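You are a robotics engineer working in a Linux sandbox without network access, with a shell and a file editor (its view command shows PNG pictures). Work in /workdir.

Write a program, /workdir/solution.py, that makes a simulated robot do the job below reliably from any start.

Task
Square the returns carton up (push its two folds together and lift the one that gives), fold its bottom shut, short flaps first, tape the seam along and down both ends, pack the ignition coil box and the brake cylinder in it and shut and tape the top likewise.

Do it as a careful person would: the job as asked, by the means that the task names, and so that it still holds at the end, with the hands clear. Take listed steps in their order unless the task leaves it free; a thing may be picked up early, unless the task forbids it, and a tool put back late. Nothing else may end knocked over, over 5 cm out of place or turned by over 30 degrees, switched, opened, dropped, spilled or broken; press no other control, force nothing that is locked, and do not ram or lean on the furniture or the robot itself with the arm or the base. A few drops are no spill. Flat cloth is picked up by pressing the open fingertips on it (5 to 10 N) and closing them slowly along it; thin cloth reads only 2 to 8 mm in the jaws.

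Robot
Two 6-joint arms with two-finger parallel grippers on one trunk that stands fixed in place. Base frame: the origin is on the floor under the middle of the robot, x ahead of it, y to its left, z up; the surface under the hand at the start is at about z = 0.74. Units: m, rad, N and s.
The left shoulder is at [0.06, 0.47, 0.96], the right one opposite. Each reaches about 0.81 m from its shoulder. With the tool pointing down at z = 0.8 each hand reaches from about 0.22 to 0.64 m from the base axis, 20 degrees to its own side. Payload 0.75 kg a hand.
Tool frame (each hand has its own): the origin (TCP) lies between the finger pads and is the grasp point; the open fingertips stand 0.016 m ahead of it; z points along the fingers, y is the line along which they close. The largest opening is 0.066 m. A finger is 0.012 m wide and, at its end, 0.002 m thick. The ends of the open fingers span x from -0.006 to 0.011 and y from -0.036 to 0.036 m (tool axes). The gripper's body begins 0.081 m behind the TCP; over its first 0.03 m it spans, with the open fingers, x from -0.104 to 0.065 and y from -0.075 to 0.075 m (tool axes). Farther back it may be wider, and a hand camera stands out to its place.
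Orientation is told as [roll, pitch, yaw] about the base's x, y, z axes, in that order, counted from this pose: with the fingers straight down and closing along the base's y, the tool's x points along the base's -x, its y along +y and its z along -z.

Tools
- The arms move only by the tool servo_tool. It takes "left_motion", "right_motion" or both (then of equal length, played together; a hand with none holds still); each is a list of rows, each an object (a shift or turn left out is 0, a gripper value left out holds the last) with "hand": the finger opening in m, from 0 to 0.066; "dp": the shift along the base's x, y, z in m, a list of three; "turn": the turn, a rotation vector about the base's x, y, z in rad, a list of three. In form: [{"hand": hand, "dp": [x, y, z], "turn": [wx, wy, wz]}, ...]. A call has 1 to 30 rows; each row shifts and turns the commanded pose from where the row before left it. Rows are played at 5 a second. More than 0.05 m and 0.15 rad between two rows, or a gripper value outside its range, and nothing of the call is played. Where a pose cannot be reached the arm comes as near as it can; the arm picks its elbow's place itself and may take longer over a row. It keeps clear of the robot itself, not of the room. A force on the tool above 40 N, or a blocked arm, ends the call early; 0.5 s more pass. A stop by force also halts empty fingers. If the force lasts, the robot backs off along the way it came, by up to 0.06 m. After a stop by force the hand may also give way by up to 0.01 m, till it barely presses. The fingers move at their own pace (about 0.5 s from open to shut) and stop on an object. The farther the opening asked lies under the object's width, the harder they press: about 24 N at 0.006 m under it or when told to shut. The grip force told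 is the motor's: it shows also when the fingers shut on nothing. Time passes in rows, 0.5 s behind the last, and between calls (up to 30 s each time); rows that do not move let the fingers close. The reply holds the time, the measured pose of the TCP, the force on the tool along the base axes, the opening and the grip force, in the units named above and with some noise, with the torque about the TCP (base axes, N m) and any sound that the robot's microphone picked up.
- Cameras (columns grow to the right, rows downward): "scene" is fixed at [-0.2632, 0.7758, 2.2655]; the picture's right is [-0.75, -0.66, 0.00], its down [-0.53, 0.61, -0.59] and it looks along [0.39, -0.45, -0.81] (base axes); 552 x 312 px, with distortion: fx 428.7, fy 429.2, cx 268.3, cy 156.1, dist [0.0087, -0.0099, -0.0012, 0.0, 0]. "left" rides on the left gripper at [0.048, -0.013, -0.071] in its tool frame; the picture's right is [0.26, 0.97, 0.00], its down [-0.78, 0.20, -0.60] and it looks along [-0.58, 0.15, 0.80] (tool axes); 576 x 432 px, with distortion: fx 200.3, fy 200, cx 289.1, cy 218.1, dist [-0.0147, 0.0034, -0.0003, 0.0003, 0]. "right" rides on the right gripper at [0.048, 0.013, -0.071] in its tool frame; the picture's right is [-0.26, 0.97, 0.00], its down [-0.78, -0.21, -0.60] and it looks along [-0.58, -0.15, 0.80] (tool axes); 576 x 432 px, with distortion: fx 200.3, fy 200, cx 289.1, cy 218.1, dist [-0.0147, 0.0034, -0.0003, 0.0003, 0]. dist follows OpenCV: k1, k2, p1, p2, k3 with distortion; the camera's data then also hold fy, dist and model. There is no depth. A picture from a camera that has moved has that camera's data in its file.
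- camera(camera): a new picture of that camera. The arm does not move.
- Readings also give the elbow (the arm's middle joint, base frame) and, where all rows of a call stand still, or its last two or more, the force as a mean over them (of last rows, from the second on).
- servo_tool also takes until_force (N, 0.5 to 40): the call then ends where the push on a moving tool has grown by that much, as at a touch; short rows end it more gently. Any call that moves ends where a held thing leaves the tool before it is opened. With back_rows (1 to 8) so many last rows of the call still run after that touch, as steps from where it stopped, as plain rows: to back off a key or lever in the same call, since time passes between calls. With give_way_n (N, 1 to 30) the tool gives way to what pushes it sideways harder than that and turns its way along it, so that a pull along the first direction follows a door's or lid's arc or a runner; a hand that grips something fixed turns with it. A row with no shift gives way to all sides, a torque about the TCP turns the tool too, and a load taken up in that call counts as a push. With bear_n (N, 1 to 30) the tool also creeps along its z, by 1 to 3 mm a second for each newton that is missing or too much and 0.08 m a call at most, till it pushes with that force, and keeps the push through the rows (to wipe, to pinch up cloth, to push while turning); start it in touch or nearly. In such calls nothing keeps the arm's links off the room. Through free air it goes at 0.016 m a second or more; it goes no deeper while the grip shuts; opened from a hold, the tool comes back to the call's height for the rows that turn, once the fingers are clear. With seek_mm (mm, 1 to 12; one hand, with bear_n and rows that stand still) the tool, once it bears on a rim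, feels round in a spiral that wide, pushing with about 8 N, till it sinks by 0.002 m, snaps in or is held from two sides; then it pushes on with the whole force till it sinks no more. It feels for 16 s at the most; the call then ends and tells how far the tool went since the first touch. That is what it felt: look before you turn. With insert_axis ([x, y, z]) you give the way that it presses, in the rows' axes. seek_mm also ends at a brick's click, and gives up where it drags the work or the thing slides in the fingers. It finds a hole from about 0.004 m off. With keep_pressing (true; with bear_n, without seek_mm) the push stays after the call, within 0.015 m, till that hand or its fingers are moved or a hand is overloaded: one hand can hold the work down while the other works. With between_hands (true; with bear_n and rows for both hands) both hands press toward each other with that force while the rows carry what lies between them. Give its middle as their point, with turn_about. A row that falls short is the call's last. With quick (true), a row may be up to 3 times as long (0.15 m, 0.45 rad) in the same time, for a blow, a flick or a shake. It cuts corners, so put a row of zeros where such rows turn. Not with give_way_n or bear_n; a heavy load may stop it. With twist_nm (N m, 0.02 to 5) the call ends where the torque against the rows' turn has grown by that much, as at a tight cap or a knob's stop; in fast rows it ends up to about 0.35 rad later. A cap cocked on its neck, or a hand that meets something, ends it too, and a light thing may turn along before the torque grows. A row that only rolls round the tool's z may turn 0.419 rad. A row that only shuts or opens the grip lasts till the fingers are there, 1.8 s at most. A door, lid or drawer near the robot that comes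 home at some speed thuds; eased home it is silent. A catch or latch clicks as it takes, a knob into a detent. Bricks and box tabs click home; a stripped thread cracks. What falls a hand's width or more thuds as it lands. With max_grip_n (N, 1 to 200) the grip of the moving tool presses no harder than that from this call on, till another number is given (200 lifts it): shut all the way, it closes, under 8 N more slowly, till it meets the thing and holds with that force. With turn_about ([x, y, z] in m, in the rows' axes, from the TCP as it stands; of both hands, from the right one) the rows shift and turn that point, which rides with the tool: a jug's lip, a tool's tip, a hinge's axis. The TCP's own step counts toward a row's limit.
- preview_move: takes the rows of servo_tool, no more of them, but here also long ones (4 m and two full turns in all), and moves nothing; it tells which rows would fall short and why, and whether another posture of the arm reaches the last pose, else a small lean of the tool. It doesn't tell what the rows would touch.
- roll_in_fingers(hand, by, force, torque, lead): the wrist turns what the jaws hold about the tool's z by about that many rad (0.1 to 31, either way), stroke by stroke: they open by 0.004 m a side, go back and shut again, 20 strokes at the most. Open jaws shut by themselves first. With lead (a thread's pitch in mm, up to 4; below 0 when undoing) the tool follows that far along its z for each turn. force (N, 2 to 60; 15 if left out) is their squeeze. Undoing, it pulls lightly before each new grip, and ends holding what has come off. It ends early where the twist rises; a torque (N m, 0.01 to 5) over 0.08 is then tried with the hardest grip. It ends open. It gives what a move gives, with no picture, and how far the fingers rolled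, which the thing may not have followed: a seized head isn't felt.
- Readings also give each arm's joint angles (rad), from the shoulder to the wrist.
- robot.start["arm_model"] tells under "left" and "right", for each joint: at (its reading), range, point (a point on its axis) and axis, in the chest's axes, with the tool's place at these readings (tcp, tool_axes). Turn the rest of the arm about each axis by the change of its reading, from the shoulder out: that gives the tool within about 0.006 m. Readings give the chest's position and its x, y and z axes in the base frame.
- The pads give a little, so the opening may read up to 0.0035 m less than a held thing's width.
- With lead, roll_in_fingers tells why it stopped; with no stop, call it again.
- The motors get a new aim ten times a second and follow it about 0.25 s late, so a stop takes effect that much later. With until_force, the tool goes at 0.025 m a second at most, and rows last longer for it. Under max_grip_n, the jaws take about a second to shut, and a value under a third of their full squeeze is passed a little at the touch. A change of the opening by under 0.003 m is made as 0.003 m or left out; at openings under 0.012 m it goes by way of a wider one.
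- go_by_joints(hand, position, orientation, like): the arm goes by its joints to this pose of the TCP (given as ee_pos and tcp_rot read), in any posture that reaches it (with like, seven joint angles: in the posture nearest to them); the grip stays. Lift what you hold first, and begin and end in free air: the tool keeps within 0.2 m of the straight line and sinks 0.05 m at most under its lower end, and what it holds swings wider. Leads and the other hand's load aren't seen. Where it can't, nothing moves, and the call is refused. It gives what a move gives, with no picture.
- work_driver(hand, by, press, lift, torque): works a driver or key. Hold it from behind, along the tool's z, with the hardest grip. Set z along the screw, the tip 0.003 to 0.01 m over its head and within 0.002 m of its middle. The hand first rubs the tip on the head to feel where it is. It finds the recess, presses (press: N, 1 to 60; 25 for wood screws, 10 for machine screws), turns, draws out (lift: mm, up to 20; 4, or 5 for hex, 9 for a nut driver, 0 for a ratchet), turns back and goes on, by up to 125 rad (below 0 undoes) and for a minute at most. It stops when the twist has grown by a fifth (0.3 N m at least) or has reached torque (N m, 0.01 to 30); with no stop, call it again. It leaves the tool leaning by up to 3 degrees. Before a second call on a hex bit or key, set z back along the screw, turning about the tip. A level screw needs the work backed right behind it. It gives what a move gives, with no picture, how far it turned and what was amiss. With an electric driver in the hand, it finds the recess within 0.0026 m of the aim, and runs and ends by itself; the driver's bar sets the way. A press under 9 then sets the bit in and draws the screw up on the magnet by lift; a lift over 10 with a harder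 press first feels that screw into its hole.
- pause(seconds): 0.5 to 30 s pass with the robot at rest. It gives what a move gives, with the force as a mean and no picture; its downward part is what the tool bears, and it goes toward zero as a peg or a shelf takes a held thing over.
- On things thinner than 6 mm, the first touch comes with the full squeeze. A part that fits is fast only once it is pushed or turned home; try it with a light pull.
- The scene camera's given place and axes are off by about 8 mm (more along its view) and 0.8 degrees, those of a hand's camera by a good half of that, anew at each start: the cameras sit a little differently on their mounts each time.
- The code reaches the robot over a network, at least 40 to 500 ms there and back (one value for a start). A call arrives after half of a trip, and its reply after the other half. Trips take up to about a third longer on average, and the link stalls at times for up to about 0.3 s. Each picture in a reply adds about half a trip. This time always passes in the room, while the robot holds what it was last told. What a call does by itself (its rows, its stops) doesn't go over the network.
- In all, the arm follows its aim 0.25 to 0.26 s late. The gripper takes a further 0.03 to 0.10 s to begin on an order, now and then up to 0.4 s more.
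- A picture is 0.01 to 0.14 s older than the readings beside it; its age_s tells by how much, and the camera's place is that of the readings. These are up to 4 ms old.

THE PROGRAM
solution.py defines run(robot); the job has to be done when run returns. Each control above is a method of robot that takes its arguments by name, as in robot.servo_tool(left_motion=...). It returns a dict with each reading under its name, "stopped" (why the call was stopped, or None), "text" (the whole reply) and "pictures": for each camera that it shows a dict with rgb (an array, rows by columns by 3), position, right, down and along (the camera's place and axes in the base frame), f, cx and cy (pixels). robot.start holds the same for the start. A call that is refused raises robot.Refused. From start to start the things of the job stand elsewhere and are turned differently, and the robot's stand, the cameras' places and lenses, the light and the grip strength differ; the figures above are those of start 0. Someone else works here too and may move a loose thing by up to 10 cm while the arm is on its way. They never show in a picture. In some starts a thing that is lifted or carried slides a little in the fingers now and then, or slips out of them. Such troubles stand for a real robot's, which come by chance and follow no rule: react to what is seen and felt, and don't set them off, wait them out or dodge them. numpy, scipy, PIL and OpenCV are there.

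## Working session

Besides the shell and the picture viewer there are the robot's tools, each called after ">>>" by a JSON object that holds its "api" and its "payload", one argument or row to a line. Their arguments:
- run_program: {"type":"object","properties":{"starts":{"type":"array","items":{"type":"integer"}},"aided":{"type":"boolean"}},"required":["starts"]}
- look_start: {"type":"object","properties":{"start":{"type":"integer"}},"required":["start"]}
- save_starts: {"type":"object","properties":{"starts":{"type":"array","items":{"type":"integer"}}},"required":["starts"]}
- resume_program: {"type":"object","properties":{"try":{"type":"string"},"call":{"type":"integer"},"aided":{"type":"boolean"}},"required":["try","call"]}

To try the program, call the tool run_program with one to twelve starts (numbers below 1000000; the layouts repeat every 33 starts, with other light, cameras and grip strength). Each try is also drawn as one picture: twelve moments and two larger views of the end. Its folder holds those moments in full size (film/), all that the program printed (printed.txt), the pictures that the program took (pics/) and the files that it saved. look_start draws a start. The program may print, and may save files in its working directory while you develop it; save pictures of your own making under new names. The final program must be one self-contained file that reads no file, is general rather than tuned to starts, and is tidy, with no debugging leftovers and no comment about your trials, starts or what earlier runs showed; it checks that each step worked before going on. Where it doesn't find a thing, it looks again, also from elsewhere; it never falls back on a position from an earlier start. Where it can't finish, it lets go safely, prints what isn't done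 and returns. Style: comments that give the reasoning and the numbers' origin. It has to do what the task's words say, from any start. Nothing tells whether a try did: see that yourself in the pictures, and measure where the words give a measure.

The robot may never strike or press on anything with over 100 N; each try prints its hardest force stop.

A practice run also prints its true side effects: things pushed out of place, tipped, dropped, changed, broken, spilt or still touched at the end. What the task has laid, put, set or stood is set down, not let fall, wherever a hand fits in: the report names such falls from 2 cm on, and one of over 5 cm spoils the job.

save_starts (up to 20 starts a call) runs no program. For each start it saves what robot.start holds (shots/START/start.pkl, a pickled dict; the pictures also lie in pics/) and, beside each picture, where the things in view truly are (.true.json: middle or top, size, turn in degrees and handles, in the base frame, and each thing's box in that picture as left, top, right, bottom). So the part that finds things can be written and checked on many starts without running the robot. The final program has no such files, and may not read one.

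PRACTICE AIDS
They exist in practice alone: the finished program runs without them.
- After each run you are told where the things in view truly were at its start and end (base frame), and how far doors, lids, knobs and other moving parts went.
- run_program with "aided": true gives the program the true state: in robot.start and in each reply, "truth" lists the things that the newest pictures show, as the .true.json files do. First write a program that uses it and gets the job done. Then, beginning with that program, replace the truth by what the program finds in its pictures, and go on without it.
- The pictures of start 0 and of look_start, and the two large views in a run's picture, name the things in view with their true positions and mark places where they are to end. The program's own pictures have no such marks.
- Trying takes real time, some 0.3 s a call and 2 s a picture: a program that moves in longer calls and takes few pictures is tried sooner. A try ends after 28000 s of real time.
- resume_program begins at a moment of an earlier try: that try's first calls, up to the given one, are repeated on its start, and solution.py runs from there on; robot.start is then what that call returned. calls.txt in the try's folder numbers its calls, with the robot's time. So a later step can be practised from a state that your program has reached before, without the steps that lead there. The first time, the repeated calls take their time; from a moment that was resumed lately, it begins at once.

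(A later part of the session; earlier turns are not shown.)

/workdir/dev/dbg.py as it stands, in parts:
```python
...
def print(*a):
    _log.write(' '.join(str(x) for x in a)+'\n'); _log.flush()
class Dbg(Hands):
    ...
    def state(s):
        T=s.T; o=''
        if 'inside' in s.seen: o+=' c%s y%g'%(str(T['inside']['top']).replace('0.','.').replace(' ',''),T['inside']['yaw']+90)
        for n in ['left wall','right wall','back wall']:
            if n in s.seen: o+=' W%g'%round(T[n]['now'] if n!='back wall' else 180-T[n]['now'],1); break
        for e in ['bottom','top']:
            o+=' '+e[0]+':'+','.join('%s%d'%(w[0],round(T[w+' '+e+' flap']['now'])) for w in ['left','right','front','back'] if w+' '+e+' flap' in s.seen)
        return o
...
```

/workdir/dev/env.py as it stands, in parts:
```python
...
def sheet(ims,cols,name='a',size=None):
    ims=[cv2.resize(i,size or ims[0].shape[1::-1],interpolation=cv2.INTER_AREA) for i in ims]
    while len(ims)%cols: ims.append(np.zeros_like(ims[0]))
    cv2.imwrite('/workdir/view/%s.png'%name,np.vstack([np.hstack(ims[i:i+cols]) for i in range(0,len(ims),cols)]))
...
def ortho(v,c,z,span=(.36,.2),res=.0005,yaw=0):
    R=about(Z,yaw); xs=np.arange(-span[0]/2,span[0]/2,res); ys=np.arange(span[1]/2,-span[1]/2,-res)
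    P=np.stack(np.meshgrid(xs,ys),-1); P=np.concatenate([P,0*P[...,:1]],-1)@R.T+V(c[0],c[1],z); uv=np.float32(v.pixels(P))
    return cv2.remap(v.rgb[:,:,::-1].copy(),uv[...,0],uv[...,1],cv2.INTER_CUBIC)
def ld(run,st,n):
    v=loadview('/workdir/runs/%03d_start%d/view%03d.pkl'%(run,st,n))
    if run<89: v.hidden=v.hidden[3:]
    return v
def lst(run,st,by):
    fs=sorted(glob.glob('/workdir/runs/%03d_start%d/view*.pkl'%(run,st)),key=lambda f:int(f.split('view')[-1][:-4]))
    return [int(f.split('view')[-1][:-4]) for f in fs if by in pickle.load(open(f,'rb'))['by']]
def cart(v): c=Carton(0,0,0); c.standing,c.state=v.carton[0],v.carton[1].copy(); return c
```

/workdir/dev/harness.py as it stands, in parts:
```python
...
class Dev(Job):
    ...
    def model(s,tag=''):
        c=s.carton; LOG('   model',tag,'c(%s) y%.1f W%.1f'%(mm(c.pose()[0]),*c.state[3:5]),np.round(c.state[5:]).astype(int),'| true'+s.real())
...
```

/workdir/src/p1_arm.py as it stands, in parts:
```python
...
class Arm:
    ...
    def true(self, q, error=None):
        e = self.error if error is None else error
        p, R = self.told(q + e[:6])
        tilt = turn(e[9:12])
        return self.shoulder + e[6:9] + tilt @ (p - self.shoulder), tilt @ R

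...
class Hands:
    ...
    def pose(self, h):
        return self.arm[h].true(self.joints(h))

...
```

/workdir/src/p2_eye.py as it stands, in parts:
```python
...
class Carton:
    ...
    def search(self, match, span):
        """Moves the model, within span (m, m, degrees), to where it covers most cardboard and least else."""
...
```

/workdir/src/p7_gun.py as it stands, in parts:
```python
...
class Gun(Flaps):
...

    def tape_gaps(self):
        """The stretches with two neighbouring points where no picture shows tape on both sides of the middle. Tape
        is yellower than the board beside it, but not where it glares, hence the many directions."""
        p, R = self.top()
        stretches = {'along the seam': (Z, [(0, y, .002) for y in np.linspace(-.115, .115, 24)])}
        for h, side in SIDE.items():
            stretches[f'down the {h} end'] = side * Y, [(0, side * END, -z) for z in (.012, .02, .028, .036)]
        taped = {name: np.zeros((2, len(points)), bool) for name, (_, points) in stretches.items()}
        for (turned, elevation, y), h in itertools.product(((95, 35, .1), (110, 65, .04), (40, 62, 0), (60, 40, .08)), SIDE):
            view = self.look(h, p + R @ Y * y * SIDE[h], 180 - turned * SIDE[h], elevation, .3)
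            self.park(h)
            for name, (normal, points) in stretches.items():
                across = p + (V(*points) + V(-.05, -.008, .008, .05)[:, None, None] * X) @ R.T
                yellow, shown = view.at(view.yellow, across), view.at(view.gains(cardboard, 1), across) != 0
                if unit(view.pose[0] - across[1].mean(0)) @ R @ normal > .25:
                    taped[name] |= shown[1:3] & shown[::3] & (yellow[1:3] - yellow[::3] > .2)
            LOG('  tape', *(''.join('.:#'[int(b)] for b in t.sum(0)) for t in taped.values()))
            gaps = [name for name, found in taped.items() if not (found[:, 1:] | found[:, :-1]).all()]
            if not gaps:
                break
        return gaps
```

```bash
cd /workdir; awk '/===== 8/,0' runs/097_start15/loud.txt | cut -c1-230 | tail -32
```

```text
#492 park>travel L(357,-42,1004) e0,0,-1 F0,2,1 w43 c(335,-1,792) y-0.5 W90 b:l94,r92,f90,b90 t:l0,r0,f-26,b-21
#493 park>travel R(350,-419,1092) e0,1,2 F6,1,4 w0 c(335,-1,792) y-0.5 W90 b:l94,r92,f90,b90 t:l0,r0,f-26,b-21
- pack #493 t1300
#493 look>travel L(357,-42,1004) e0,0,-1 F-1,2,0 w43 c(335,-1,792) y-0.5 W90 b:l94,r92,f90,b90 t:l0,r0,f-26,b-21
#493 look>travel L(357,-42,1004) e0,0,-1 F-1,2,0 w43 c(335,-1,792) y-0.5 W90 b:l94,r92,f90,b90 t:l0,r0,f-26,b-21
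#493 look>travel L(357,-42,1004) e0,0,-1 F-1,2,0 w43 c(335,-1,792) y-0.5 W90 b:l94,r92,f90,b90 t:l0,r0,f-26,b-21
#493 look>travel L(357,-42,1004) e0,0,-1 F-1,2,0 w43 c(335,-1,792) y-0.5 W90 b:l94,r92,f90,b90 t:l0,r0,f-26,b-21
!! TROUBLE pack the left hand cannot look at [0.34 0.   0.83]
#493 retreat>retreat L(357,-42,1004) e0,0,-1 F-1,2,0 w43 c(335,-1,792) y-0.5 W90 b:l94,r92,f90,b90 t:l0,r0,f-26,b-21
#494 retreat>retreat R(349,-419,1092) e0,0,1 F1,0,-2 w0 c(335,-1,792) y-0.5 W90 b:l94,r92,f90,b90 t:l0,r0,f-26,b-21
#494 retreat>retreat L(357,-42,1004) e0,0,-1 F0,1,1 w43 c(335,-1,792) y-0.5 W90 b:l94,r92,f90,b90 t:l0,r0,f-26,b-21
#494 retreat>retreat L(357,-42,1004) e0,0,-1 F0,1,1 w43 c(335,-1,792) y-0.5 W90 b:l94,r92,f90,b90 t:l0,r0,f-26,b-21
#494 retreat>retreat L(357,-42,1004) e0,0,-1 F0,1,1 w43 c(335,-1,792) y-0.5 W90 b:l94,r92,f90,b90 t:l0,r0,f-26,b-21
#495 retreat>retreat R(350,-418,1220) e0,1,-2 F-6,-2,-9 w0 c(335,-1,792) y-0.5 W90 b:l94,r92,f90,b90 t:l0,r0,f-26,b-21
#495 park>travel L(357,-43,1004) e0,-1,-1 F0,0,1 w43 c(335,-1,792) y-0.5 W90 b:l94,r92,f90,b90 t:l0,r0,f-26,b-21
#496 park>travel R(351,-421,1091) e1,-1,1 F5,2,4 w0 c(335,-1,792) y-0.5 W90 b:l94,r92,f90,b90 t:l0,r0,f-26,b-21
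- pack #496 t1306
#496 look>travel L(357,-42,1004) e0,0,-1 F0,2,1 w43 c(335,-1,792) y-0.5 W90 b:l94,r92,f90,b90 t:l0,r0,f-26,b-21
#496 look>travel L(357,-42,1004) e0,0,-1 F0,2,1 w43 c(335,-1,792) y-0.5 W90 b:l94,r92,f90,b90 t:l0,r0,f-26,b-21
#496 look>travel L(357,-42,1004) e0,0,-1 F0,2,1 w43 c(335,-1,792) y-0.5 W90 b:l94,r92,f90,b90 t:l0,r0,f-26,b-21
#496 look>travel L(357,-42,1004) e0,0,-1 F0,2,1 w43 c(335,-1,792) y-0.5 W90 b:l94,r92,f90,b90 t:l0,r0,f-26,b-21
!! TROUBLE pack the left hand cannot look at [0.34 0.   0.83]
#496 retreat>retreat L(357,-42,1004) e0,0,-1 F0,2,1 w43 c(335,-1,792) y-0.5 W90 b:l94,r92,f90,b90 t:l0,r0,f-26,b-21
#497 retreat>retreat R(350,-422,1091) e0,-1,-1 F1,1,-2 w0 c(335,-1,792) y-0.5 W90 b:l94,r92,f90,b90 t:l0,r0,f-26,b-21
#497 retreat>retreat L(357,-42,1004) e0,0,-1 F0,0,1 w43 c(335,-1,792) y-0.5 W90 b:l94,r92,f90,b90 t:l0,r0,f-26,b-21
#497 retreat>retreat L(357,-42,1004) e0,0,-1 F0,0,1 w43 c(335,-1,792) y-0.5 W90 b:l94,r92,f90,b90 t:l0,r0,f-26,b-21
#497 retreat>retreat L(357,-42,1004) e0,0,-1 F0,0,1 w43 c(335,-1,792) y-0.5 W90 b:l94,r92,f90,b90 t:l0,r0,f-26,b-21
#498 retreat>retreat R(350,-422,1220) e-1,-1,-1 F-6,-2,-7 w0 c(335,-1,792) y-0.5 W90 b:l94,r92,f90,b90 t:l0,r0,f-26,b-21
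#498 park>travel L(357,-42,1004) e0,0,-1 F-1,1,0 w43 c(335,-1,792) y-0.5 W90 b:l94,r92,f90,b90 t:l0,r0,f-26,b-21
#499 park>travel R(350,-419,1091) e0,1,1 F6,1,4 w0 c(335,-1,792) y-0.5 W90 b:l94,r92,f90,b90 t:l0,r0,f-26,b-21
===== 12 end
#499 park>travel L(357,-42,1002) e0,0,-2 F-1,0,1 w43 c(335,-1,792) y-0.5 W90 b:l94,r92,f90,b90 t:l0,r0,f-26,b-21
```

```bash
cd /workdir; grep -n "^  tape\|^- seal\|=====.*tap" runs/097_start16/log.txt | cut -c1-100 | tail -48 | awk 'NR<22 || NR>38'; for s in 5 6 8 9 10 11 12 13 14 15 17; do echo "$s: $(grep -c '^  tape' runs/097_start$s/log.txt) looks, seals $(grep -c '^- seal' runs/097_start$s/log.txt)"; done
```

```text
48:===== 5 shutting and taping the bottom
49:- seal #309 t637
98:- seal #479 t1039
101:  tape .:###################### #### ....
102:  tape .:###################### #### ####
103:  tape .:###################### #### ####
104:  tape .:###################### #### ####
105:  tape ######################## #### ####
165:===== 10 shutting and taping the top
166:- seal #706 t1540
216:- seal #877 t1948
219:  tape .####..######........... #### ....
220:  tape .####..######........... #### .###
221:  tape .####:.#######.......... #### .###
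222:  tape .####:.#######.......... #### .###
223:  tape :#####.#######.......... #### .###
224:  tape ######.#######.......... #### .###
225:  tape ######.#######.......... #### .###
226:  tape ######.#######:......... #### .###
241:- seal #989 t2220
244:  tape .###################.... #### ....
5: 18 looks, seals 5
6: 4 looks, seals 4
8: 4 looks, seals 4
9: 4 looks, seals 4
10: 4 looks, seals 4
11: 4 looks, seals 4
12: 8 looks, seals 4
13: 4 looks, seals 4
14: 4 looks, seals 4
15: 2 looks, seals 2
17: 4 looks, seals 4
```

```bash
cd /workdir; awk '/===== 8/,0' runs/097_start15/loud.txt | cut -c1-260 | grep -B14 -A8 -m1 "TROUBLE"; echo; grep "^  tape\|^- seal" runs/097_start16/log.txt | tail -29 | awk 'NR%2==0 || /seal/'; grep "^  tape\|^- seal" runs/097_start5/log.txt; grep "^  tape\|^- seal" runs/097_start12/log.txt
```

```text
#475 pack>move_part L(497,240,772) e-1,-1,-1 F-8,2,2 w31 i(721,230,767)y-3 b(494,235,763)y-2
#476 pack>move_part L(497,240,772) e-1,-1,-1 F-8,3,3 w31 i(721,230,767)y-3 b(494,235,763)y-2
#477 pack>move_part L(501,252,860) e3,2,-2 F1,-1,-8 w31 i(721,230,767)y-3 b(498,246,852)y-2
#478 set_down>travel L(353,-35,994) e-2,0,1 F-7,11,-6 w31 i(721,230,767)y-3 b(349,-41,985)y-1
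#479 move_part>set_down L(355,-35,799) e1,0,0 F0,-2,0 w31 i(721,230,767)y-3 b(352,-39,789)y-1
#480 move_part>set_down L(355,-32,789) e0,3,-4 F-3,6,-1 w31 i(721,230,767)y-3 b(351,-36,780)y-1
#481 set_down>settle L(356,-33,789) e1,2,-4 F-5,7,-2 w31 i(721,230,767)y-3 b(352,-38,780)y-1
#482 set_down>settle L(355,-34,789) e0,1,-4 F2,-2,-3 w31 i(721,230,767)y-3 b(351,-38,780)y-1
#483 set_down>settle L(355,-34,789) e0,1,-4 F0,-1,-4 w31 i(721,230,767)y-3 b(351,-39,780)y-1
#484 set_down>settle L(353,-33,788) e-1,1,-5 F5,-9,-6 w31 i(721,230,767)y-3 b(350,-38,779)y-1
#485 set_down>touch L(353,-33,788) e-1,2,-2 F-3,4,-4 w31 i(721,230,767)y-3 b(349,-38,779)y-1
#486 move_part>set_down L(355,-36,790) e1,-1,2 F6,-8,-2 w43 i(721,230,767)y-3 b(349,-38,773)y-1
  NOTE #487 ['left hand out of reach, approached as far as the arm can: row 14 (row 14: the arm is stretched; short by 0.008 m and 0.0 rad)']
#487 move_part>set_down L(357,-42,1005) e0,0,0 F-2,3,0 w43 i(721,230,767)y-3 b(349,-38,773)y-1
!! TROUBLE pack a move was cut short (out of reach)
#487 retreat>retreat L(357,-42,1005) e0,0,0 F-2,3,0 w43 c(335,-1,792) y-0.5 W90 b:l94,r92,f90,b90 t:l0,r0,f-26,b-21
#488 retreat>retreat R(354,-423,1093) e1,0,1 F-1,1,-1 w0 c(335,-1,792) y-0.5 W90 b:l94,r92,f90,b90 t:l0,r0,f-26,b-21
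#488 retreat>retreat L(358,-42,1004) e0,0,-1 F-1,3,1 w43 c(335,-1,792) y-0.5 W90 b:l94,r92,f90,b90 t:l0,r0,f-26,b-21
#488 retreat>retreat L(358,-42,1004) e0,0,-1 F-1,3,1 w43 c(335,-1,792) y-0.5 W90 b:l94,r92,f90,b90 t:l0,r0,f-26,b-21
#488 retreat>retreat L(358,-42,1004) e0,0,-1 F-1,3,1 w43 c(335,-1,792) y-0.5 W90 b:l94,r92,f90,b90 t:l0,r0,f-26,b-21
#489 retreat>retreat R(353,-422,1221) e0,1,-1 F-5,-1,-8 w0 c(335,-1,792) y-0.5 W90 b:l94,r92,f90,b90 t:l0,r0,f-26,b-21
#489 park>travel L(357,-42,1004) e0,0,-1 F-1,2,0 w43 c(335,-1,792) y-0.5 W90 b:l94,r92,f90,b90 t:l0,r0,f-26,b-21
#490 park>travel R(350,-421,1093) e0,-1,3 F6,1,4 w0 c(335,-1,792) y-0.5 W90 b:l94,r92,f90,b90 t:l0,r0,f-26,b-21

- seal #706 t1540
- seal #877 t1948
  tape .####..######........... #### ....
  tape .####:.#######.......... #### .###
  tape :#####.#######.......... #### .###
  tape ######.#######.......... #### .###
- seal #989 t2220
  tape .###################.... #### .###
  tape .###################.... #### .###
  tape ####################:... #### .###
  tape #####################... #### .###
- seal #1122 t2542
  tape ####################.... #### ....
  tape ####################.... #### .###
  tape ####################.... #### .###
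  tape ####################:... #### .###
- seal #202 t437
- seal #373 t846
  tape ######################## #### ....
  tape ######################## #### ####
- seal #720 t1542
- seal #891 t1952
  tape #####:......############ #### ....
  tape #####:......############ #### .###
  tape ######......############ #### .###
  tape ######......############ #### .###
  tape ######......############ #### .###
  tape ######......############ #### .###
  tape ######.....:############ #### .###
  tape ######:....:############ #### .###
- seal #1021 t2276
  tape #####:.:################ #### ....
  tape #####:.:################ #### .###
  tape ######.:################ #### .###
  tape ######.:################ #### .###
  tape ######.:################ #### .###
  tape ######.:################ #### .###
  tape ######.:################ #### .###
  tape ######::################ #### .###
- seal #263 t544
- seal #434 t957
  tape ..###################### #### ....
  tape ..###################### #### ####
  tape ..###################### #### ####
  tape ..###################### #### ####
  tape ::###################### #### ####
  tape ######################## #### ####
- seal #602 t1360
- seal #775 t1779
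  tape ######################## #### ....
  tape ######################## #### ####
```

```bash
cd /workdir/dev; python3 - <<'E'
from env import *
ns=lst(97,16,'tape_gaps'); print(ns)
ims=[]
for n in ns[5:13]:
    v=ld(97,16,n); c=cart(v); p,R=c.pose()
    im=ortho(v,p,p[2]+.053,(.32,.2),.001,c.state[3]+90); cv2.putText(im,'%d %s'%(n,v.hand),(3,14),0,.5,(0,255,255)); ims.append(im)
for n in ns[-8:]:
    v=ld(97,16,n); c=cart(v); p,R=c.pose()
    im=ortho(v,p,p[2]+.053,(.32,.2),.001,c.state[3]+90); cv2.putText(im,'%d %s'%(n,v.hand),(3,14),0,.5,(0,255,255)); ims.append(im)
sheet(ims,4)
E
```

```text
[487, 490, 493, 496, 500, 885, 888, 891, 894, 898, 902, 905, 908, 997, 1000, 1003, 1006, 1010, 1014, 1017, 1020, 1130, 1133, 1136, 1139, 1143, 1147, 1150, 1153]
```

View /workdir/view/a.png

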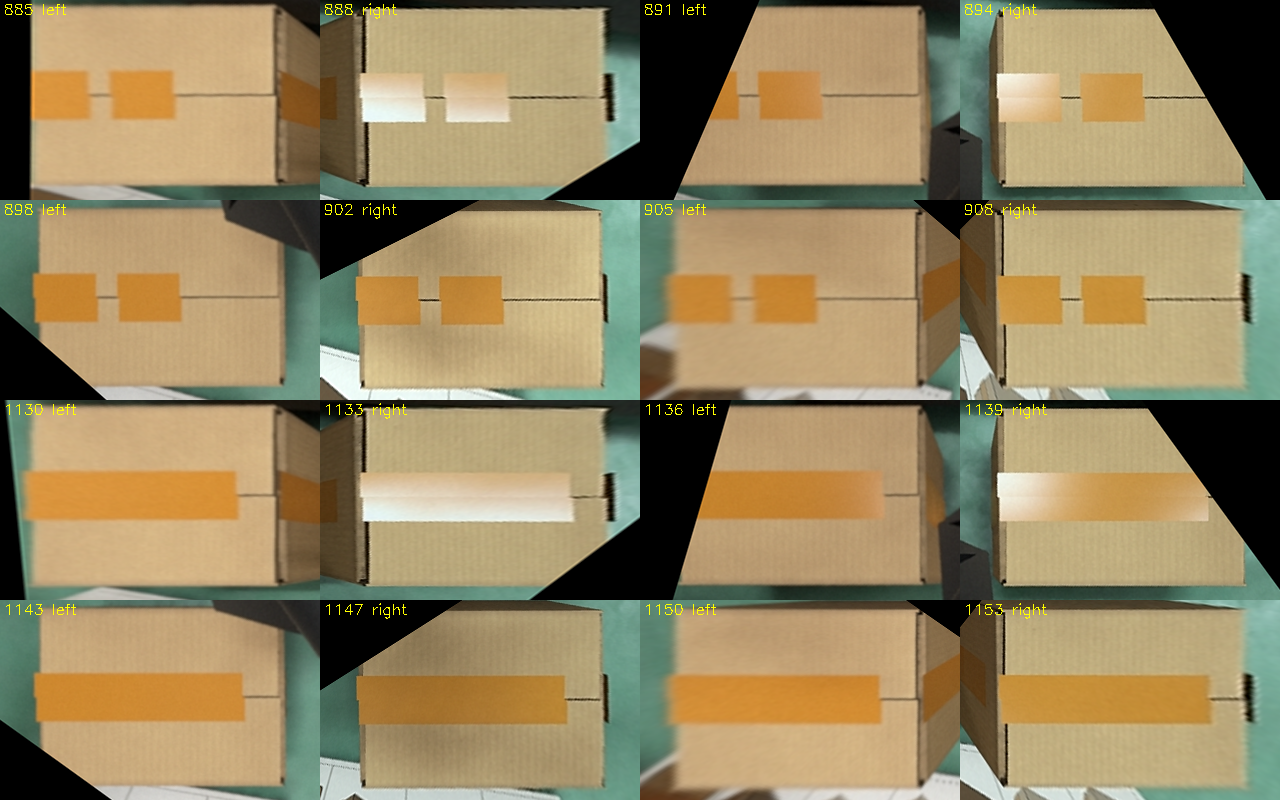

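```bash
cd /workdir; f() { awk "/^#$2 /,/^#$3 /" runs/097_start$1/loud.txt | grep "tape_seam>roll\|heard\|see_grasp \[\|gun  \|model" | sed 's/tape_seam>roll //; s/ w2[0-9] / /' | tr '\n' '~' | sed 's/~ *heard:/ h:/g' | tr '~' '\n' | cut -c1-150; }; f 16 815 860; echo; f 5 830 872
```

```text
      heard: rip h: rip h: snap
   model  c(322,-182,789) y8.2 W89.6 [83 91 88 91 89 94 89 93] | true c(324,-176,792) y8.7 W89.3 b:l90,b90 t:l95,r95,f90,b90
  see_grasp [36.8 -3.8 -4.8 -0.9] 0.7
   gun   p34.9 s-1.1 tip 4,-4,0 w21.8 roller 13,-77,114 th73
#838 R(289,8,1034) e-1,1,0 F3,14,-2 p34.5 s1.5 tip 5,-3,2 w21.8 roller 9,144,-43 th95 h: rip
#839 R(288,7,1034) e-3,3,0 F-3,-7,-7 p34.1 s6.5 tip 5,-4,2 w23.1 roller 8,143,-44 th95 h: rip
#840 R(286,4,1053) e-5,4,-1 F-1,9,-9 p34.3 s6.4 tip 5,-4,2 w23.1 roller 7,142,-25 th94 h: rip
#841 R(286,-4,1071) e-6,4,0 F2,20,-2 p33.9 s6.2 tip 5,-4,2 w23.1 roller 7,142,-8 th92
#842 R(297,-25,1078) e2,-1,1 F2,13,-1 p35.0 s3.4 tip 4,-4,1 w22.4 roller 12,141,-4 th87
#843 R(299,-37,1098) e3,0,2 F4,12,1 p34.2 s0.7 tip 3,-4,2 w21.8 roller 15,132,13 th87
#844 R(306,-69,1104) e5,-2,-1 F3,11,-1 p34.2 s0.4 tip 2,-4,2 w21.8 roller 16,117,20 th83
#845 R(308,-92,1103) e3,-1,0 F2,10,0 p34.2 s0.4 tip 2,-4,2 w21.8 roller 16,103,18 th80
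#846 R(308,-94,1101) e4,-2,8 F1,4,13 p35.6 s0.5 tip 2,-3,2 w21.8 roller 16,105,17 th80
#847 R(320,-203,1093) e0,0,4 F2,5,9 p35.0 s4.7 tip 3,-3,1 w22.4 roller 12,46,18 th67 h: snap, rip, rip
#848 R(336,-304,1081) e1,0,1 F3,3,8 p34.9 s6.2 tip 2,-5,0 w23.1 roller 14,-24,17 th59
#849 R(353,-405,1054) e4,0,0 F1,2,6 p34.8 s6.1 tip 2,-4,0 w23.1 roller 17,-79,17 th46
#850 R(361,-461,1028) e4,-1,1 F-4,3,2 p35.2 s6.6 tip 2,-4,-2 w23.1 roller 17,-104,18 th37
#851 R(361,-465,1028) e3,-1,3 F1,2,0 p34.9 s2.0 tip 1,-3,-1 w22.1 roller 18,-107,18 th37 h: snap
#852 R(361,-488,1025) e-1,1,0 F-4,5,-5 p33.8 s-0.5 tip -1,-4,-1 w21.8 roller 18,-131,12 th37
#853 R(365,-500,1009) e1,2,0 F-2,3,-4 p34.2 s-1.1 tip 0,-4,-2 w21.8 roller 18,-142,-2 th37
#854 R(364,-497,992) e1,1,-1 F1,-2,-1 p34.1 s-1.1 tip 0,-4,-2 w21.8 roller 18,-138,-18 th37
#855 R(362,-488,994) e0,5,1 F5,-6,-4 p33.9 s-2.4 tip 0,-4,-2 w22.1 roller 15,-132,-20 th38
#856 R(362,-487,993) e0,6,1 F1,0,-3 p33.2 s-6.5 tip 0,-4,-2 w23.1 roller 17,-134,-23 th39 h: rip
#857 R(363,-488,993) e0,5,0 F0,-2,-2 p35.3 s-7.1 tip -1,-3,-2 w23.8 roller 13,-131,-21 th38 h: rip
#858 R(361,-490,974) e-1,3,0 F2,-8,1 p35.7 s-7.8 tip 0,-4,-2 w23.8 roller 9,-133,-39 th38 h: snap, rip
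#859 R(361,-490,953) e-1,3,0 F1,-6,0 p35.5 s-7.5 tip -1,-3,-1 w23.8 roller 9,-131,-58 th37 h: rip, snap
#860 R(357,-448,987) e1,4,-2 F4,-7,-7 p35.2 s-7.5 tip 0,-3,-2 w23.8 roller 12,-132,-59 th50

      heard: snap
   model  c(367,-185,790) y5.3 W89.9 [92 90 88 94 91 92 90 91] | true c(366,-184,792) y5.4 W89.3 b:l90,r90,f90,b90 t:l94,r94,f90,b90
  see_grasp [ 38.4  -7.6 -11.   -1. ] 0.48
   gun   p41.3 s-0.9 tip 4,5,-12 w21.7 roller 5,-82,121 th73 h: rip
#851 R(338,6,1036) e-1,1,-3 F5,17,-2 p41.4 s1.8 tip 5,3,-12 w21.7 roller -5,139,-42 th94
#852 R(335,5,1036) e-4,2,-2 F-4,-7,-7 p40.6 s6.3 tip 3,2,-11 w22.8 roller -6,138,-43 th94 h: rip
#853 R(333,2,1055) e-6,3,-3 F0,9,-8 p40.8 s6.5 tip 4,2,-12 w22.9 roller -7,138,-25 th93 h: rip
#854 R(334,-6,1074) e-6,4,-2 F4,20,-1 p40.5 s6.9 tip 4,3,-12 w22.9 roller -5,139,-8 th91
#855 R(344,-28,1080) e3,-2,-2 F4,14,-2 p40.6 s4.4 tip 3,3,-12 w22.3 roller 4,138,-5 th86
#856 R(346,-41,1100) e3,-2,0 F4,13,-1 p40.9 s1.9 tip 3,3,-12 w21.7 roller 3,128,15 th85
#857 R(350,-74,1105) e4,-4,-5 F4,11,-1 p40.7 s1.8 tip 2,4,-13 w21.7 roller 7,110,18 th82
#858 R(352,-98,1103) e5,-4,-4 F3,8,-1 p40.9 s1.9 tip 3,4,-13 w21.7 roller 5,97,18 th79 h: rip
#859 R(352,-101,1102) e4,-6,4 F1,4,11 p40.4 s1.1 tip 3,3,-12 w21.7 roller 9,94,17 th79 h: rip, rip, rip
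#860 R(360,-210,1097) e2,-3,5 F1,4,10 p39.8 s1.9 tip 3,2,-11 w21.7 roller 7,25,17 th70 h: rip
#861 R(369,-311,1083) e2,-1,0 F3,4,6 p38.5 s5.8 tip 3,2,-11 w22.6 roller 12,-35,16 th60
#862 R(380,-414,1055) e3,-2,-1 F0,2,7 p38.2 s6.9 tip 4,3,-11 w22.8 roller 15,-86,18 th45 h: snap
#863 R(385,-470,1029) e3,-1,0 F-5,3,2 p38.8 s5.9 tip 4,2,-11 w22.8 roller 12,-114,15 th37
#864 R(384,-476,1026) e2,-3,-1 F1,0,1 p37.8 s2.7 tip 4,3,-11 w22.1 roller 13,-115,16 th35
#865 R(385,-499,1024) e0,-2,-3 F-3,4,-5 p37.4 s-0.6 tip 3,3,-11 w21.6 roller 13,-146,6 th38
#866 R(386,-510,1010) e0,0,-2 F-3,3,-4 p37.6 s-0.4 tip 3,3,-11 w21.6 roller 11,-153,-4 th37
#867 R(386,-507,992) e0,0,-3 F-1,0,-1 p37.0 s-0.5 tip 3,3,-10 w21.6 roller 13,-149,-21 th36
#868 R(384,-497,991) e-1,4,-5 F5,-6,-6 p37.5 s-0.0 tip 3,4,-11 w21.7 roller 8,-135,-19 th35
#869 R(382,-496,991) e-2,5,-4 F-2,-2,-2 p36.5 s-3.3 tip 3,4,-11 w22.2 roller 9,-136,-20 th36 h: rip
#870 R(382,-496,990) e-3,5,-6 F1,-3,-4 p35.8 s-6.0 tip 4,3,-10 w22.8 roller 11,-136,-20 th36 h: rip
#871 R(383,-497,972) e-2,4,-5 F0,-5,2 p36.2 s-6.3 tip 4,3,-10 w22.9 roller 11,-137,-38 th36 h: snap, rip
#872 R(383,-498,951) e-2,3,-5 F1,-6,1 p36.3 s-5.8 tip 3,3,-10 w22.9 roller 11,-136,-58 th35
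```

```bash
cd /workdir/dev; cat > lat.py <<'E'
import re,glob,sys,numpy as np
rows=[]
for f in sorted(sum([glob.glob('/workdir/runs/%s_start*/loud.txt'%r) for r in sys.argv[1:]],[])):
    L=open(f).read().split('\n'); model=sg=gun=None; i=0; top=False
    while i<len(L):
        l=L[i]
        if l.startswith('====='): top='top' in l
        m=re.search(r'model  c\((\S+)\) y(\S+) .*true c\((\S+)\) y(\S+)',l)
        if l.startswith('   model'): model=(np.array(eval(re.search(r'c\((\S+)\)',l)[1])),float(re.search(r' y(\S+)',l)[1]))
        if 'see_grasp [' in l: sg=re.search(r'\[(.*)\] (\S+)',l).groups(); gun=L[i+1]
        if 'tape_seam>anchor' in l:
            m=re.search(r' c\((\S+)\) y(\S+)',l)
            if m: true=(np.array(eval(m[1])),float(m[2]))
        if 'tape_seam>roll' in l:
            R=[]; snaps=[]
            while 'tape_seam>roll' in L[i] or 'heard' in L[i] or 'NOTE' in L[i]:
                m=re.search(r' e(\S+) F(\S+) .* p(\S+) s(\S+) .*roller (\S+) th(\S+)',L[i])
                if m: R.append([*eval(m[1]),float(m[3]),*eval(m[5]),float(m[6])])
                elif 'snap' in L[i]: snaps.append(len(R))
                i+=1
            R=np.array(R); a=np.radians(model[1]); d=true[0]-model[0]; dx=d[0]*np.cos(a)+d[1]*np.sin(a)
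            lat=R[:,4]-dx+R[:,5]*np.radians(true[1]-model[1])
            k=np.flatnonzero((R[:,6]>8)&(abs(R[:,5])<125)); 
            if len(k)<4: continue
            k=k[[-6,-5,-4,-3,-2]] if len(k)>=7 else k[-5:]
            w=np.flatnonzero((R[:,6]<-30)&(R[:,5]>0))[-1]; w2=np.flatnonzero((R[:,6]<-10)&(R[:,5]<0))[-3:]
            gp=re.search(r'p(\S+) s\S+ tip (\S+)',gun)
            print(f.split('/')[3][:3]+':'+f.split('/')[3][9:].ljust(2),'T' if top else 'B','L%3d'%lat[w],'top',' '.join('%3d'%x for x in lat[k]),'R%3d'%lat[w2].mean(),'| e %4.1f'%R[k,0].mean(),'dx %2d'%dx,'| est',' '.join(sg[0].split()[:3:2]),'q',sg[1],'true',gp[1] if gp else '',gp[2].split(',')[2] if gp else '','p %.1f>%.1f'%(R[0,3],R[k[-1],3]),'snap',[n-len(R) for n in snaps])
            rows.append([lat[w],*lat[k],lat[w2].mean(),R[k,0].mean()])
        i+=1
rows=np.array(rows); print('mean',np.round(rows.mean(0),1),'sd',np.round(rows.std(0),1))
E
python3 lat.py 096 097
```

```text
096:19 B L -3 top   5   4   5  11  12 R 10 | e  2.0 dx -8 | est 38.7 -10.3 q 0.69 true 39.2 6 p 38.9>37.0 snap [-1]
096:19 T L -5 top   3   4   6   9   8 R  5 | e  0.4 dx -9 | est 40.2 -9.9 q 0.65 true 41.0 6 p 41.0>38.9 snap [-2, -1]
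096:2  B L-39 top -26 -26 -21 -14 -13 R-15 | e  2.4 dx 35 | est 39.3 -16.1 q 0.73 true 38.3 -12 p 38.9>37.3 snap [-1]
096:2  T L 10 top  24  29  39  44  51 R 51 | e  1.6 dx -23 | est 38.7 -15.2 q 0.73 true 38.0 -12 p 38.2>37.4 snap [-3, -1]
096:23 B L-35 top -27 -24 -14  -7  -1 R -7 | e  1.8 dx 23 | est 44.9 -12.5 q 0.76 true 42.9 -2 p 42.6>43.6 snap [-1]
096:23 T L 21 top  29  39  50  60  64 R 64 | e  3.0 dx -38 | est 43.9 -11.4 q 0.72 true 42.9 -2 p 42.4>43.0 snap [-3, -1]
096:3  B L -5 top   2   1   4   5   7 R  5 | e  1.6 dx -4 | est 33.8 -8.6 q 0.53 true 34.1 4 p 34.5>32.8 snap [-1]
096:3  T L -5 top   2   3   3   3   6 R  0 | e  2.4 dx -4 | est 36.1 -9.2 q 0.55 true 36.2 4 p 36.4>35.9 snap [-2, -1]
096:30 B L -3 top   5   5   7   9  10 R 13 | e  3.0 dx -4 | est 34.9 -3.8 q 0.67 true 36.2 6 p 36.9>33.5 snap [-1]
096:30 T L -5 top   7   4   7  11  12 R  5 | e  2.0 dx -3 | est 36.3 -5.7 q 0.63 true 36.7 6 p 37.1>34.6 snap [-2, -1]
097:10 B L-54 top -44 -40 -36 -27 -30 R-28 | e  2.0 dx 41 | est 40.3 -5.6 q 0.67 true 39.3 7 p 39.4>39.5 snap [-1]
097:10 T L  6 top  12   7   7  11   9 R  2 | e  2.6 dx -5 | est 41.8 -9.1 q 0.67 true 40.1 6 p 40.2>40.8 snap [-2, -1]
097:11 B L 30 top  40  44  52  58  64 R 66 | e  1.8 dx -37 | est 40. -11.3 q 0.61 true 38.2 -7 p 38.4>38.2 snap [-1]
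097:11 T L  3 top   8   3   5  11  10 R  5 | e  2.4 dx  3 | est 40.8 -11.7 q 0.6 true 39.4 -6 p 38.9>39.4 snap [-3, -1]
097:12 B L -5 top   5   4   6   9  10 R  6 | e  3.4 dx  3 | est 38.8 -12.8 q 0.63 true 36.5 -6 p 38.2>37.6 snap [-1]
097:12 T L -2 top   3   2   6   9   8 R  5 | e  1.8 dx  2 | est 41.4 -15.1 q 0.61 true 40.6 -8 p 40.9>40.2 snap [-3, -1]
097:13 B L-67 top -57 -61 -58 -55 -54 R-56 | e  1.8 dx 61 | est 39.3 -9.2 q 0.68 true 38.0 3 p 38.3>37.9 snap [-1]
097:13 T L -2 top  10   6   6   9  11 R  6 | e  1.2 dx -3 | est 39.3 -11. q 0.66 true 38.7 1 p 37.8>38.0 snap [-3, -1]
097:14 B L  1 top  13  20  23  31  33 R 30 | e  2.2 dx -14 | est 39.2 -6.7 q 0.6 true 41.4 -4 p 41.6>39.3 snap [-1]
097:14 T L -3 top   7   9   8  10  11 R  7 | e  2.4 dx  0 | est 38.6 -4.1 q 0.55 true 40.0 -2 p 40.2>38.2 snap [-4, -3, -1]
097:15 B L -8 top   1  -1   2   8   7 R  8 | e  0.6 dx -2 | est 36.4 -9.3 q 0.69 true 36.2 4 p 35.8>35.0 snap [-1]
097:16 B L  3 top   7   6   4   7  11 R  7 | e  2.6 dx  6 | est 38.9 -4. q 0.69 true 36.8 1 p 36.3>37.0 snap [-1]
097:16 T L  6 top  14   9  10  13  13 R  6 | e  2.6 dx  2 | est 36.8 -4.8 q 0.7 true 34.9 0 p 34.5>35.2 snap [-13, -9, -2, -1]
097:16 T L  7 top  15  10  10  12  14 R  4 | e  2.8 dx  0 | est 36.1 -1.5 q 0.71 true 34.2 3 p 33.7>34.9 snap [-14, -4, -2, -1]
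097:16 T L  7 top  18  11  11  14  14 R  6 | e  1.8 dx  0 | est 36.7 -2.7 q 0.71 true 34.1 3 p 34.3>35.5 snap [-14, -5, -2, -1]
097:16 T L  5 top  17  16  14  15  17 R 11 | e  2.2 dx  0 | est 36.3 -1.9 q 0.7 true 34.5 3 p 34.0>34.0 snap [-23, -15]
097:17 B L  0 top   9   9  16  29  32 R 32 | e  0.6 dx -15 | est 41. -10.8 q 0.68 true 38.5 5 p 39.0>38.4 snap [-1]
097:17 T L  5 top  11   9   9   9  10 R  2 | e  1.6 dx -5 | est 40.3 -9.2 q 0.65 true 37.5 7 p 37.8>38.0 snap [-2, -1]
097:5  B L -9 top   4   3  11  12  10 R 11 | e  1.8 dx  0 | est 35.4 -10.7 q 0.46 true 39.1 -13 p 38.7>35.6 snap [-12, -1]
097:5  T L -4 top  10   7  12  15  12 R 12 | e  2.8 dx  0 | est 38.4 -11. q 0.48 true 41.3 -12 p 41.4>38.8 snap [-12, -3, -1]
097:5  T L -4 top  11   8  10  13  13 R 11 | e -0.4 dx  0 | est 39.8 -12.2 q 0.47 true 41.0 -12 p 41.0>38.7 snap [-9, -2, -1]
097:6  B L-37 top -20 -10   3  12  15 R 19 | e  0.2 dx 14 | est 35.7 -3. q 0.69 true 33.5 8 p 33.3>33.4 snap [-1]
097:6  T L -1 top  15  21  34  43  48 R 48 | e  2.6 dx -21 | est 35.6 -3.1 q 0.64 true 34.4 6 p 35.3>34.1 snap [-2, -1]
097:8  B L-19 top  -5   0   4  11  12 R 10 | e  1.4 dx  3 | est 38.9 -8.2 q 0.63 true 39.1 0 p 39.9>37.4 snap [-1]
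097:8  T L  5 top   7   5   8   7   7 R  1 | e  2.4 dx -1 | est 40.6 -9.8 q 0.63 true 39.0 2 p 39.5>39.0 snap [-2, -1]
097:9  B L  1 top  11   7   8  10  10 R 12 | e  2.0 dx -4 | est 34.5 -1.2 q 0.68 true 33.0 13 p 33.7>32.5 snap [-1]
097:9  T L  3 top  13   9  11  12  10 R  6 | e  1.0 dx -5 | est 34.5 -2.8 q 0.66 true 33.7 10 p 33.5>32.9 snap [-2, -1]
mean [-5.6  4.6  4.5  8.  12.3 13.3 10.6  1.9] sd [18.9 18.4 18.6 19.3 20.  21.1 21.9  0.8]
```

```bash
cd /workdir; awk '/===== 9/,/===== 10/' runs/097_start5/loud.txt | grep -v "look>\|park>\|retreat\|see_carton\|  find\|settle" | cut -c1-175 | head -48
```

```text
===== 9 packing the ignition coil box
- pack #482 t1115
   model  c(344,-1,791) y0.1 W90.5 [ 92  91  88  95 -24   0 -23  -1] | true c(344,-2,792) y-0.2 W89.3 b:l93,r90,f90,b90 t:l0,r0,f-26,b-22
  see_packed ignition coil box [ 0.3243 -0.092  70.0237] -0.9
  plan ignition coil box [  0.5522   0.1549 -77.0145] (array([0.3309, 0.0144, 0.0801]), np.float64(0.0148), array([ 0.,  0., -1.]))
#498 move_part>travel L(553,153,874) e1,-2,0 F-13,8,-2 w66 i(553,152,767)y-76 b(357,-45,771)y-1
  still there ignition coil box 0.76 1476
#504 pack>move_part L(551,156,800) e-1,1,13 F1,0,4 w66 i(553,152,767)y-76 b(357,-45,771)y-1
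#505 pack>move_part L(551,156,785) e-1,1,1 F-13,8,2 w66 i(553,152,767)y-76 b(357,-45,771)y-1
#506 pack>move_part L(552,156,783) e-1,1,-1 F-11,7,1 w50 i(555,152,768)y-77 b(357,-45,771)y-1
#507 pack>move_part L(552,156,783) e-1,1,-1 F-12,6,1 w50 i(555,152,768)y-77 b(357,-45,771)y-1
#508 pack>move_part L(553,156,871) e1,1,-3 F2,-1,-8 w50 i(556,153,855)y-76 b(357,-45,771)y-1
  NOTE #509 ['stopped in row 3 (left hand): the force on the tool passed its limit at 40 N'] w 50,0
#509 set_down>travel L(551,182,872) e0,0,0 F-10,5,-3 w50 i(553,179,857)y-77 b(357,-45,771)y-1
!! TROUBLE pack a move was cut short (stopped in row 3 (left hand): the force on the tool passed its limit at 40 N (the readings are from after the stop); the commanded pose i
#514 set_down>travel L(554,147,885) e2,-8,11 F-12,8,-4 w50 i(557,145,869)y-77 b(357,-45,771)y-1
#521 set_down>touch L(552,155,795) e0,0,0 F2,-2,-4 w50 i(555,152,780)y-77 b(357,-45,771)y-1
#522 set_down>touch L(552,155,795) e0,0,2 F-10,6,-2 w50 i(555,152,780)y-77 b(357,-45,771)y-1
- pack #524 t1186
   model  c(344,0,791) y0.2 W90.6 [ 92  91  88  95 -23  -1 -23  -1] | true c(344,-2,792) y-0.2 W89.3 b:l93,r90,f90,b90 t:l0,r0,f-26,b-22
  see_packed ignition coil box [ 0.3285 -0.0866 74.1667] -0.9
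  plan ignition coil box [  0.5537   0.1543 -76.2869] (array([0.357 , 0.0147, 0.1525]), np.float64(0.0147), array([ 0.,  0., -1.]))
#540 move_part>travel L(554,154,875) e0,0,1 F-13,7,-2 w66 i(555,152,767)y-76 b(357,-45,771)y-1
  still there ignition coil box 0.86 1333
#545 pack>move_part L(554,154,788) e0,0,1 F1,-1,3 w66 i(555,152,767)y-76 b(357,-45,771)y-1
#546 pack>move_part L(554,154,784) e0,0,0 F2,-2,2 w66 i(555,152,767)y-76 b(357,-45,771)y-1
#547 pack>move_part L(553,155,779) e-1,1,-5 F6,-3,8 w50 i(555,152,767)y-76 b(357,-45,771)y-1
#548 pack>move_part L(553,155,779) e-1,1,-5 F10,-6,7 w50 i(555,152,767)y-76 b(357,-45,771)y-1
#549 pack>move_part L(552,156,866) e-2,1,-8 F-3,3,-6 w50 i(555,152,855)y-76 b(357,-45,771)y-1
  NOTE #550 ['stopped in row 3 (left hand): the force on the tool passed its limit at 40 N'] w 50,0
#550 set_down>travel L(553,184,863) e0,0,0 F-8,4,-4 w50 i(555,181,851)y-77 b(357,-45,771)y-1
!! TROUBLE pack a move was cut short (stopped in row 3 (left hand): the force on the tool passed its limit at 40 N (the readings are from after the stop); the commanded pose i
#555 set_down>travel L(557,144,896) e4,-11,22 F-1,0,-2 w50 i(560,140,885)y-77 b(357,-45,771)y-1
#562 set_down>touch L(552,155,791) e-1,0,-4 F0,0,-4 w50 i(555,152,779)y-77 b(357,-45,771)y-1
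#563 set_down>touch L(553,155,791) e-1,0,-2 F1,-1,-3 w50 i(556,152,779)y-77 b(357,-45,771)y-1
#564 set_down>touch L(553,154,790) e0,0,-1 F8,-5,-3 w50 i(556,151,777)y-77 b(357,-45,771)y-1
#565 set_down>touch L(552,155,786) e-2,0,-2 F3,-2,-3 w50 i(555,152,774)y-76 b(357,-45,771)y-1
#566 set_down>touch L(553,154,785) e-1,0,0 F6,-5,-3 w50 i(556,152,773)y-76 b(357,-45,771)y-1
#567 set_down>touch L(553,154,785) e0,0,2 F1,-1,-2 w50 i(556,151,773)y-76 b(357,-45,771)y-1
- pack #569 t1258
   model  c(344,0,791) y0.2 W90.7 [ 92  91  88  95 -23  -1 -23  -1] | true c(344,-2,792) y-0.2 W89.3 b:l93,r90,f90,b90 t:l0,r0,f-26,b-22
  see_packed ignition coil box [ 0.3272 -0.0878 74.9543] -0.9
  plan ignition coil box [  0.5553   0.1534 -76.782 ] (array([0.3568, 0.0148, 0.1814]), np.float64(0.0147), array([ 0.,  0., -1.]))
#585 move_part>travel L(555,152,875) e0,-1,1 F-12,6,0 w66 i(556,151,767)y-77 b(357,-45,771)y-1
  still there ignition coil box 0.83 1370
#591 pack>move_part L(560,155,811) e5,1,24 F-7,6,14 w66 i(502,167,768)y-76 b(357,-45,771)y-1
#592 pack>move_part L(568,156,811) e13,3,27 F-10,8,25 w66 i(507,168,771)y-76 b(357,-45,771)y-1
#593 pack>move_part L(544,154,757) e-11,1,-27 F-4,3,2 w24 i(483,181,765)y-96 b(357,-45,771)y-1
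```

```bash
cd /workdir; awk '/===== 8/,/===== 10/' runs/097_start10/loud.txt | grep -v "look>\|park>\|see_carton\|model\|settle" | cut -c1-150 | grep -B19 -A22 -m1 "met nothing"; echo; grep -B7 -A3 "NOTE #306\|NOTE #736" runs/097_start8/loud.txt | cut -c1-150
```

```text
#558 pack>move_part L(500,333,782) e-5,1,-2 F-8,1,2 w66 i(502,327,767)y165 b(328,-39,771)y1
#559 pack>move_part L(504,332,783) e-1,-1,-1 F-2,0,2 w50 i(503,329,768)y164 b(328,-39,771)y1
#560 pack>move_part L(504,332,783) e-1,-1,-1 F-3,0,2 w50 i(503,329,768)y164 b(328,-39,771)y1
#561 pack>move_part L(508,332,873) e3,-1,-1 F1,0,-7 w50 i(508,328,857)y164 b(328,-39,771)y1
#562 set_down>travel L(330,14,1006) e0,-5,1 F-8,12,-8 w50 i(328,11,975)y180 b(328,-39,771)y1
#563 move_part>set_down L(327,20,812) e-2,1,2 F0,-1,1 w50 i(326,18,776)y-180 b(328,-39,771)y1
#564 move_part>set_down L(328,18,809) e-2,0,5 F-3,4,8 w50 i(327,17,774)y-180 b(328,-39,770)y1
#569 set_down>touch L(328,17,802) e-1,-2,1 F-3,4,12 w50 i(327,16,773)y-179 b(328,-39,770)y1
#570 set_down>touch L(329,16,800) e-1,-2,1 F-2,0,13 w50 i(327,16,773)y-179 b(328,-39,770)y1
#571 set_down>touch L(328,17,798) e-1,-2,1 F-3,1,13 w50 i(327,16,773)y-180 b(328,-39,770)y1
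#572 set_down>touch L(329,17,796) e-1,-2,2 F-2,-1,15 w50 i(327,16,773)y-180 b(328,-39,770)y1
#573 set_down>touch L(329,17,793) e-1,-2,1 F-3,1,14 w50 i(327,16,773)y-180 b(328,-39,770)y1
#574 set_down>touch L(329,17,789) e-1,-2,0 F-2,0,13 w50 i(327,16,773)y-180 b(328,-39,770)y1
#575 set_down>touch L(330,17,787) e0,-1,1 F-1,-2,14 w50 i(327,16,773)y-180 b(328,-39,770)y1
#576 set_down>touch L(330,18,784) e0,-1,0 F-3,1,14 w50 i(327,16,773)y-180 b(328,-39,770)y1
#577 set_down>touch L(330,18,780) e0,-1,-1 F-4,2,13 w50 i(327,16,773)y-180 b(328,-39,770)y1
#578 set_down>touch L(331,18,778) e1,-1,-1 F-3,3,14 w50 i(327,16,773)y-180 b(328,-39,770)y1
#579 set_down>touch L(331,18,777) e1,0,0 F-2,0,13 w50 i(328,16,773)y-180 b(328,-39,770)y1
#580 set_down>touch L(330,18,775) e1,0,1 F-1,0,14 w50 i(328,16,773)y-180 b(328,-39,770)y1
!! TROUBLE pack a hand met nothing where it should have touched
#581 retreat>retreat L(331,18,773) e1,0,-2 F-7,8,9 w50 i(328,16,773)y-180 b(328,-39,770)y1
#582 retreat>retreat R(351,-418,1090) e0,0,0 F3,1,0 w0 i(328,16,773)y-180 b(328,-39,770)y1
#583 retreat>retreat L(337,29,881) e7,11,-14 F1,-2,-8 w50 i(334,26,881)y-178 b(329,-39,770)y1
#584 retreat>retreat R(350,-417,1220) e-1,0,0 F-5,-1,-7 w0 i(334,26,882)y-178 b(329,-39,770)y1
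#586 set_down>travel L(507,336,871) e2,4,-3 F1,1,1 w50 i(504,332,873)y164 b(329,-39,770)y1
#587 retreat>set_down L(505,332,803) e0,0,-1 F1,0,0 w50 i(502,329,805)y164 b(329,-39,770)y1
#588 retreat>set_down L(505,332,797) e0,0,-1 F1,0,-1 w50 i(502,329,799)y164 b(329,-39,770)y1
#589 set_down>touch L(505,332,796) e0,0,1 F1,0,0 w50 i(502,329,797)y164 b(329,-39,770)y1
#590 set_down>touch L(504,332,793) e-1,0,0 F2,-1,0 w50 i(501,329,795)y164 b(329,-39,770)y1
#591 set_down>touch L(504,333,790) e-2,0,-1 F-2,0,0 w50 i(501,329,791)y164 b(329,-39,770)y1
#592 set_down>touch L(504,332,788) e-1,0,0 F1,0,0 w50 i(501,329,790)y164 b(329,-39,770)y1
#593 set_down>touch L(504,332,784) e-1,0,-1 F0,0,-1 w50 i(501,329,786)y164 b(329,-39,770)y1
#594 set_down>touch L(504,332,782) e-1,0,-1 F0,0,0 w50 i(501,329,783)y164 b(329,-39,770)y1
#595 set_down>touch L(505,332,779) e0,0,-1 F1,1,0 w50 i(501,329,781)y164 b(329,-39,770)y1
#596 set_down>touch L(504,332,777) e-1,0,-1 F1,0,-1 w50 i(501,329,779)y164 b(329,-39,770)y1
#597 set_down>touch L(504,332,775) e-1,-1,-1 F0,-1,-1 w50 i(501,329,776)y164 b(329,-39,770)y1
#598 set_down>touch L(504,332,773) e-1,-1,0 F1,0,0 w50 i(501,329,774)y164 b(329,-39,770)y1
#599 set_down>touch L(503,332,770) e-2,0,-1 F1,0,-1 w50 i(501,329,772)y164 b(329,-39,770)y1
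#600 set_down>touch L(503,332,768) e-2,0,0 F0,0,0 w50 i(501,329,770)y164 b(329,-39,770)y1
- pack #600 t1250
  see_packed ignition coil box [ 0.3094 -0.0817 83.2272] -0.84
  find ignition coil box [  0.454    0.372  -46.2747] 0.0

#299 take_gun>travel R(631,-748,866) e0,0,-1 F-10,7,1 w50 b: t:
#300 ready_gun>take_gun R(631,-748,823) e0,0,1 F2,-2,2 w50 b: t:
  still there tape gun 0.86 3571
#302 ready_gun>take_gun R(631,-746,779) e-1,2,-3 F-10,6,3 w50 b: t:
#303 ready_gun>take_gun R(632,-747,779) e1,1,2 F-10,7,3 w50 b: t:
#304 ready_gun>take_gun R(633,-748,778) e2,0,1 F-8,5,4 w22 b: t:
#305 ready_gun>take_gun R(630,-746,887) e-1,2,-10 F3,-2,-8 w22 p-26.3 s-0.5 tip 26,4,6 w21.9 roller 403,-559,-157 th63
  NOTE #306 ['stopped in row 10 (right hand): the held thing left the tool'] w 0,0
#306 ready_gun>tilt_gun R(582,-682,969) e0,0,0 F3,-1,1 w0 p-60.0 s15.6 tip 133,74,188 w0.0 roller 317,-569,-156 th-0
!! TROUBLE ready_gun a move was cut short (stopped in row 10 (right hand): the held thing left the tool; the commanded pose is now the measured one)
#307 retreat>retreat L(351,421,1091) e0,0,1 F1,-1,-3 w0 b: t:
--
#730 tape_seam>roll R(367,-462,986) e-1,3,0 F5,-7,-6 w23 p38.9 s-6.7 tip 8,2,6 w23.2 roller -1,-137,-56 th49
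#731 tape_seam>fly R(370,-476,1147) e0,-1,0 F-4,2,-8 w23 p38.9 s-6.3 tip 6,3,5 w23.2 roller 2,-239,69 th72
#732 tape_seam>lift_left L(272,-149,866) e0,-1,9 F-3,8,14 w0 c(347,-196,792) y5.9 W90.9 b:l90,f90,b90 t:l97,r97,f90,b91
#733 tape_seam>lift_left L(274,-131,914) e3,2,-3 F2,-13,-3 w0 c(347,-196,792) y5.9 W90.9 b:l90,f90,b90 t:l97,r97,f90,b90
- return_gun #733 t1830
#734 park>travel L(350,420,1090) e0,0,0 F7,-2,3 w0 r(359,-317,792) W90.9 b: t:r97,f90,b90
#735 put_gun_back>hang_gun R(400,-609,1082) e0,1,2 F-9,3,-9 w22 p6.9 s0.7 tip 3,5,5 w21.9 roller -109,-437,24 th86
  NOTE #736 ['stopped in row 27 (right hand): the held thing left the tool'] w 0,0
#736 return_gun>put_gun_back R(621,-733,1021) e0,0,0 F-2,2,0 w0 p-34.7 s-30.5 tip 218,141,242 w0.0 roller 201,-728,-72 th179
!! TROUBLE return_gun a move was cut short (stopped in row 27 (right hand): the held thing left the tool; the commanded pose is now the measured one)
  NOTE #737 ['stopped in row 1 (right hand): the held thing left the tool'] w 0,0
```

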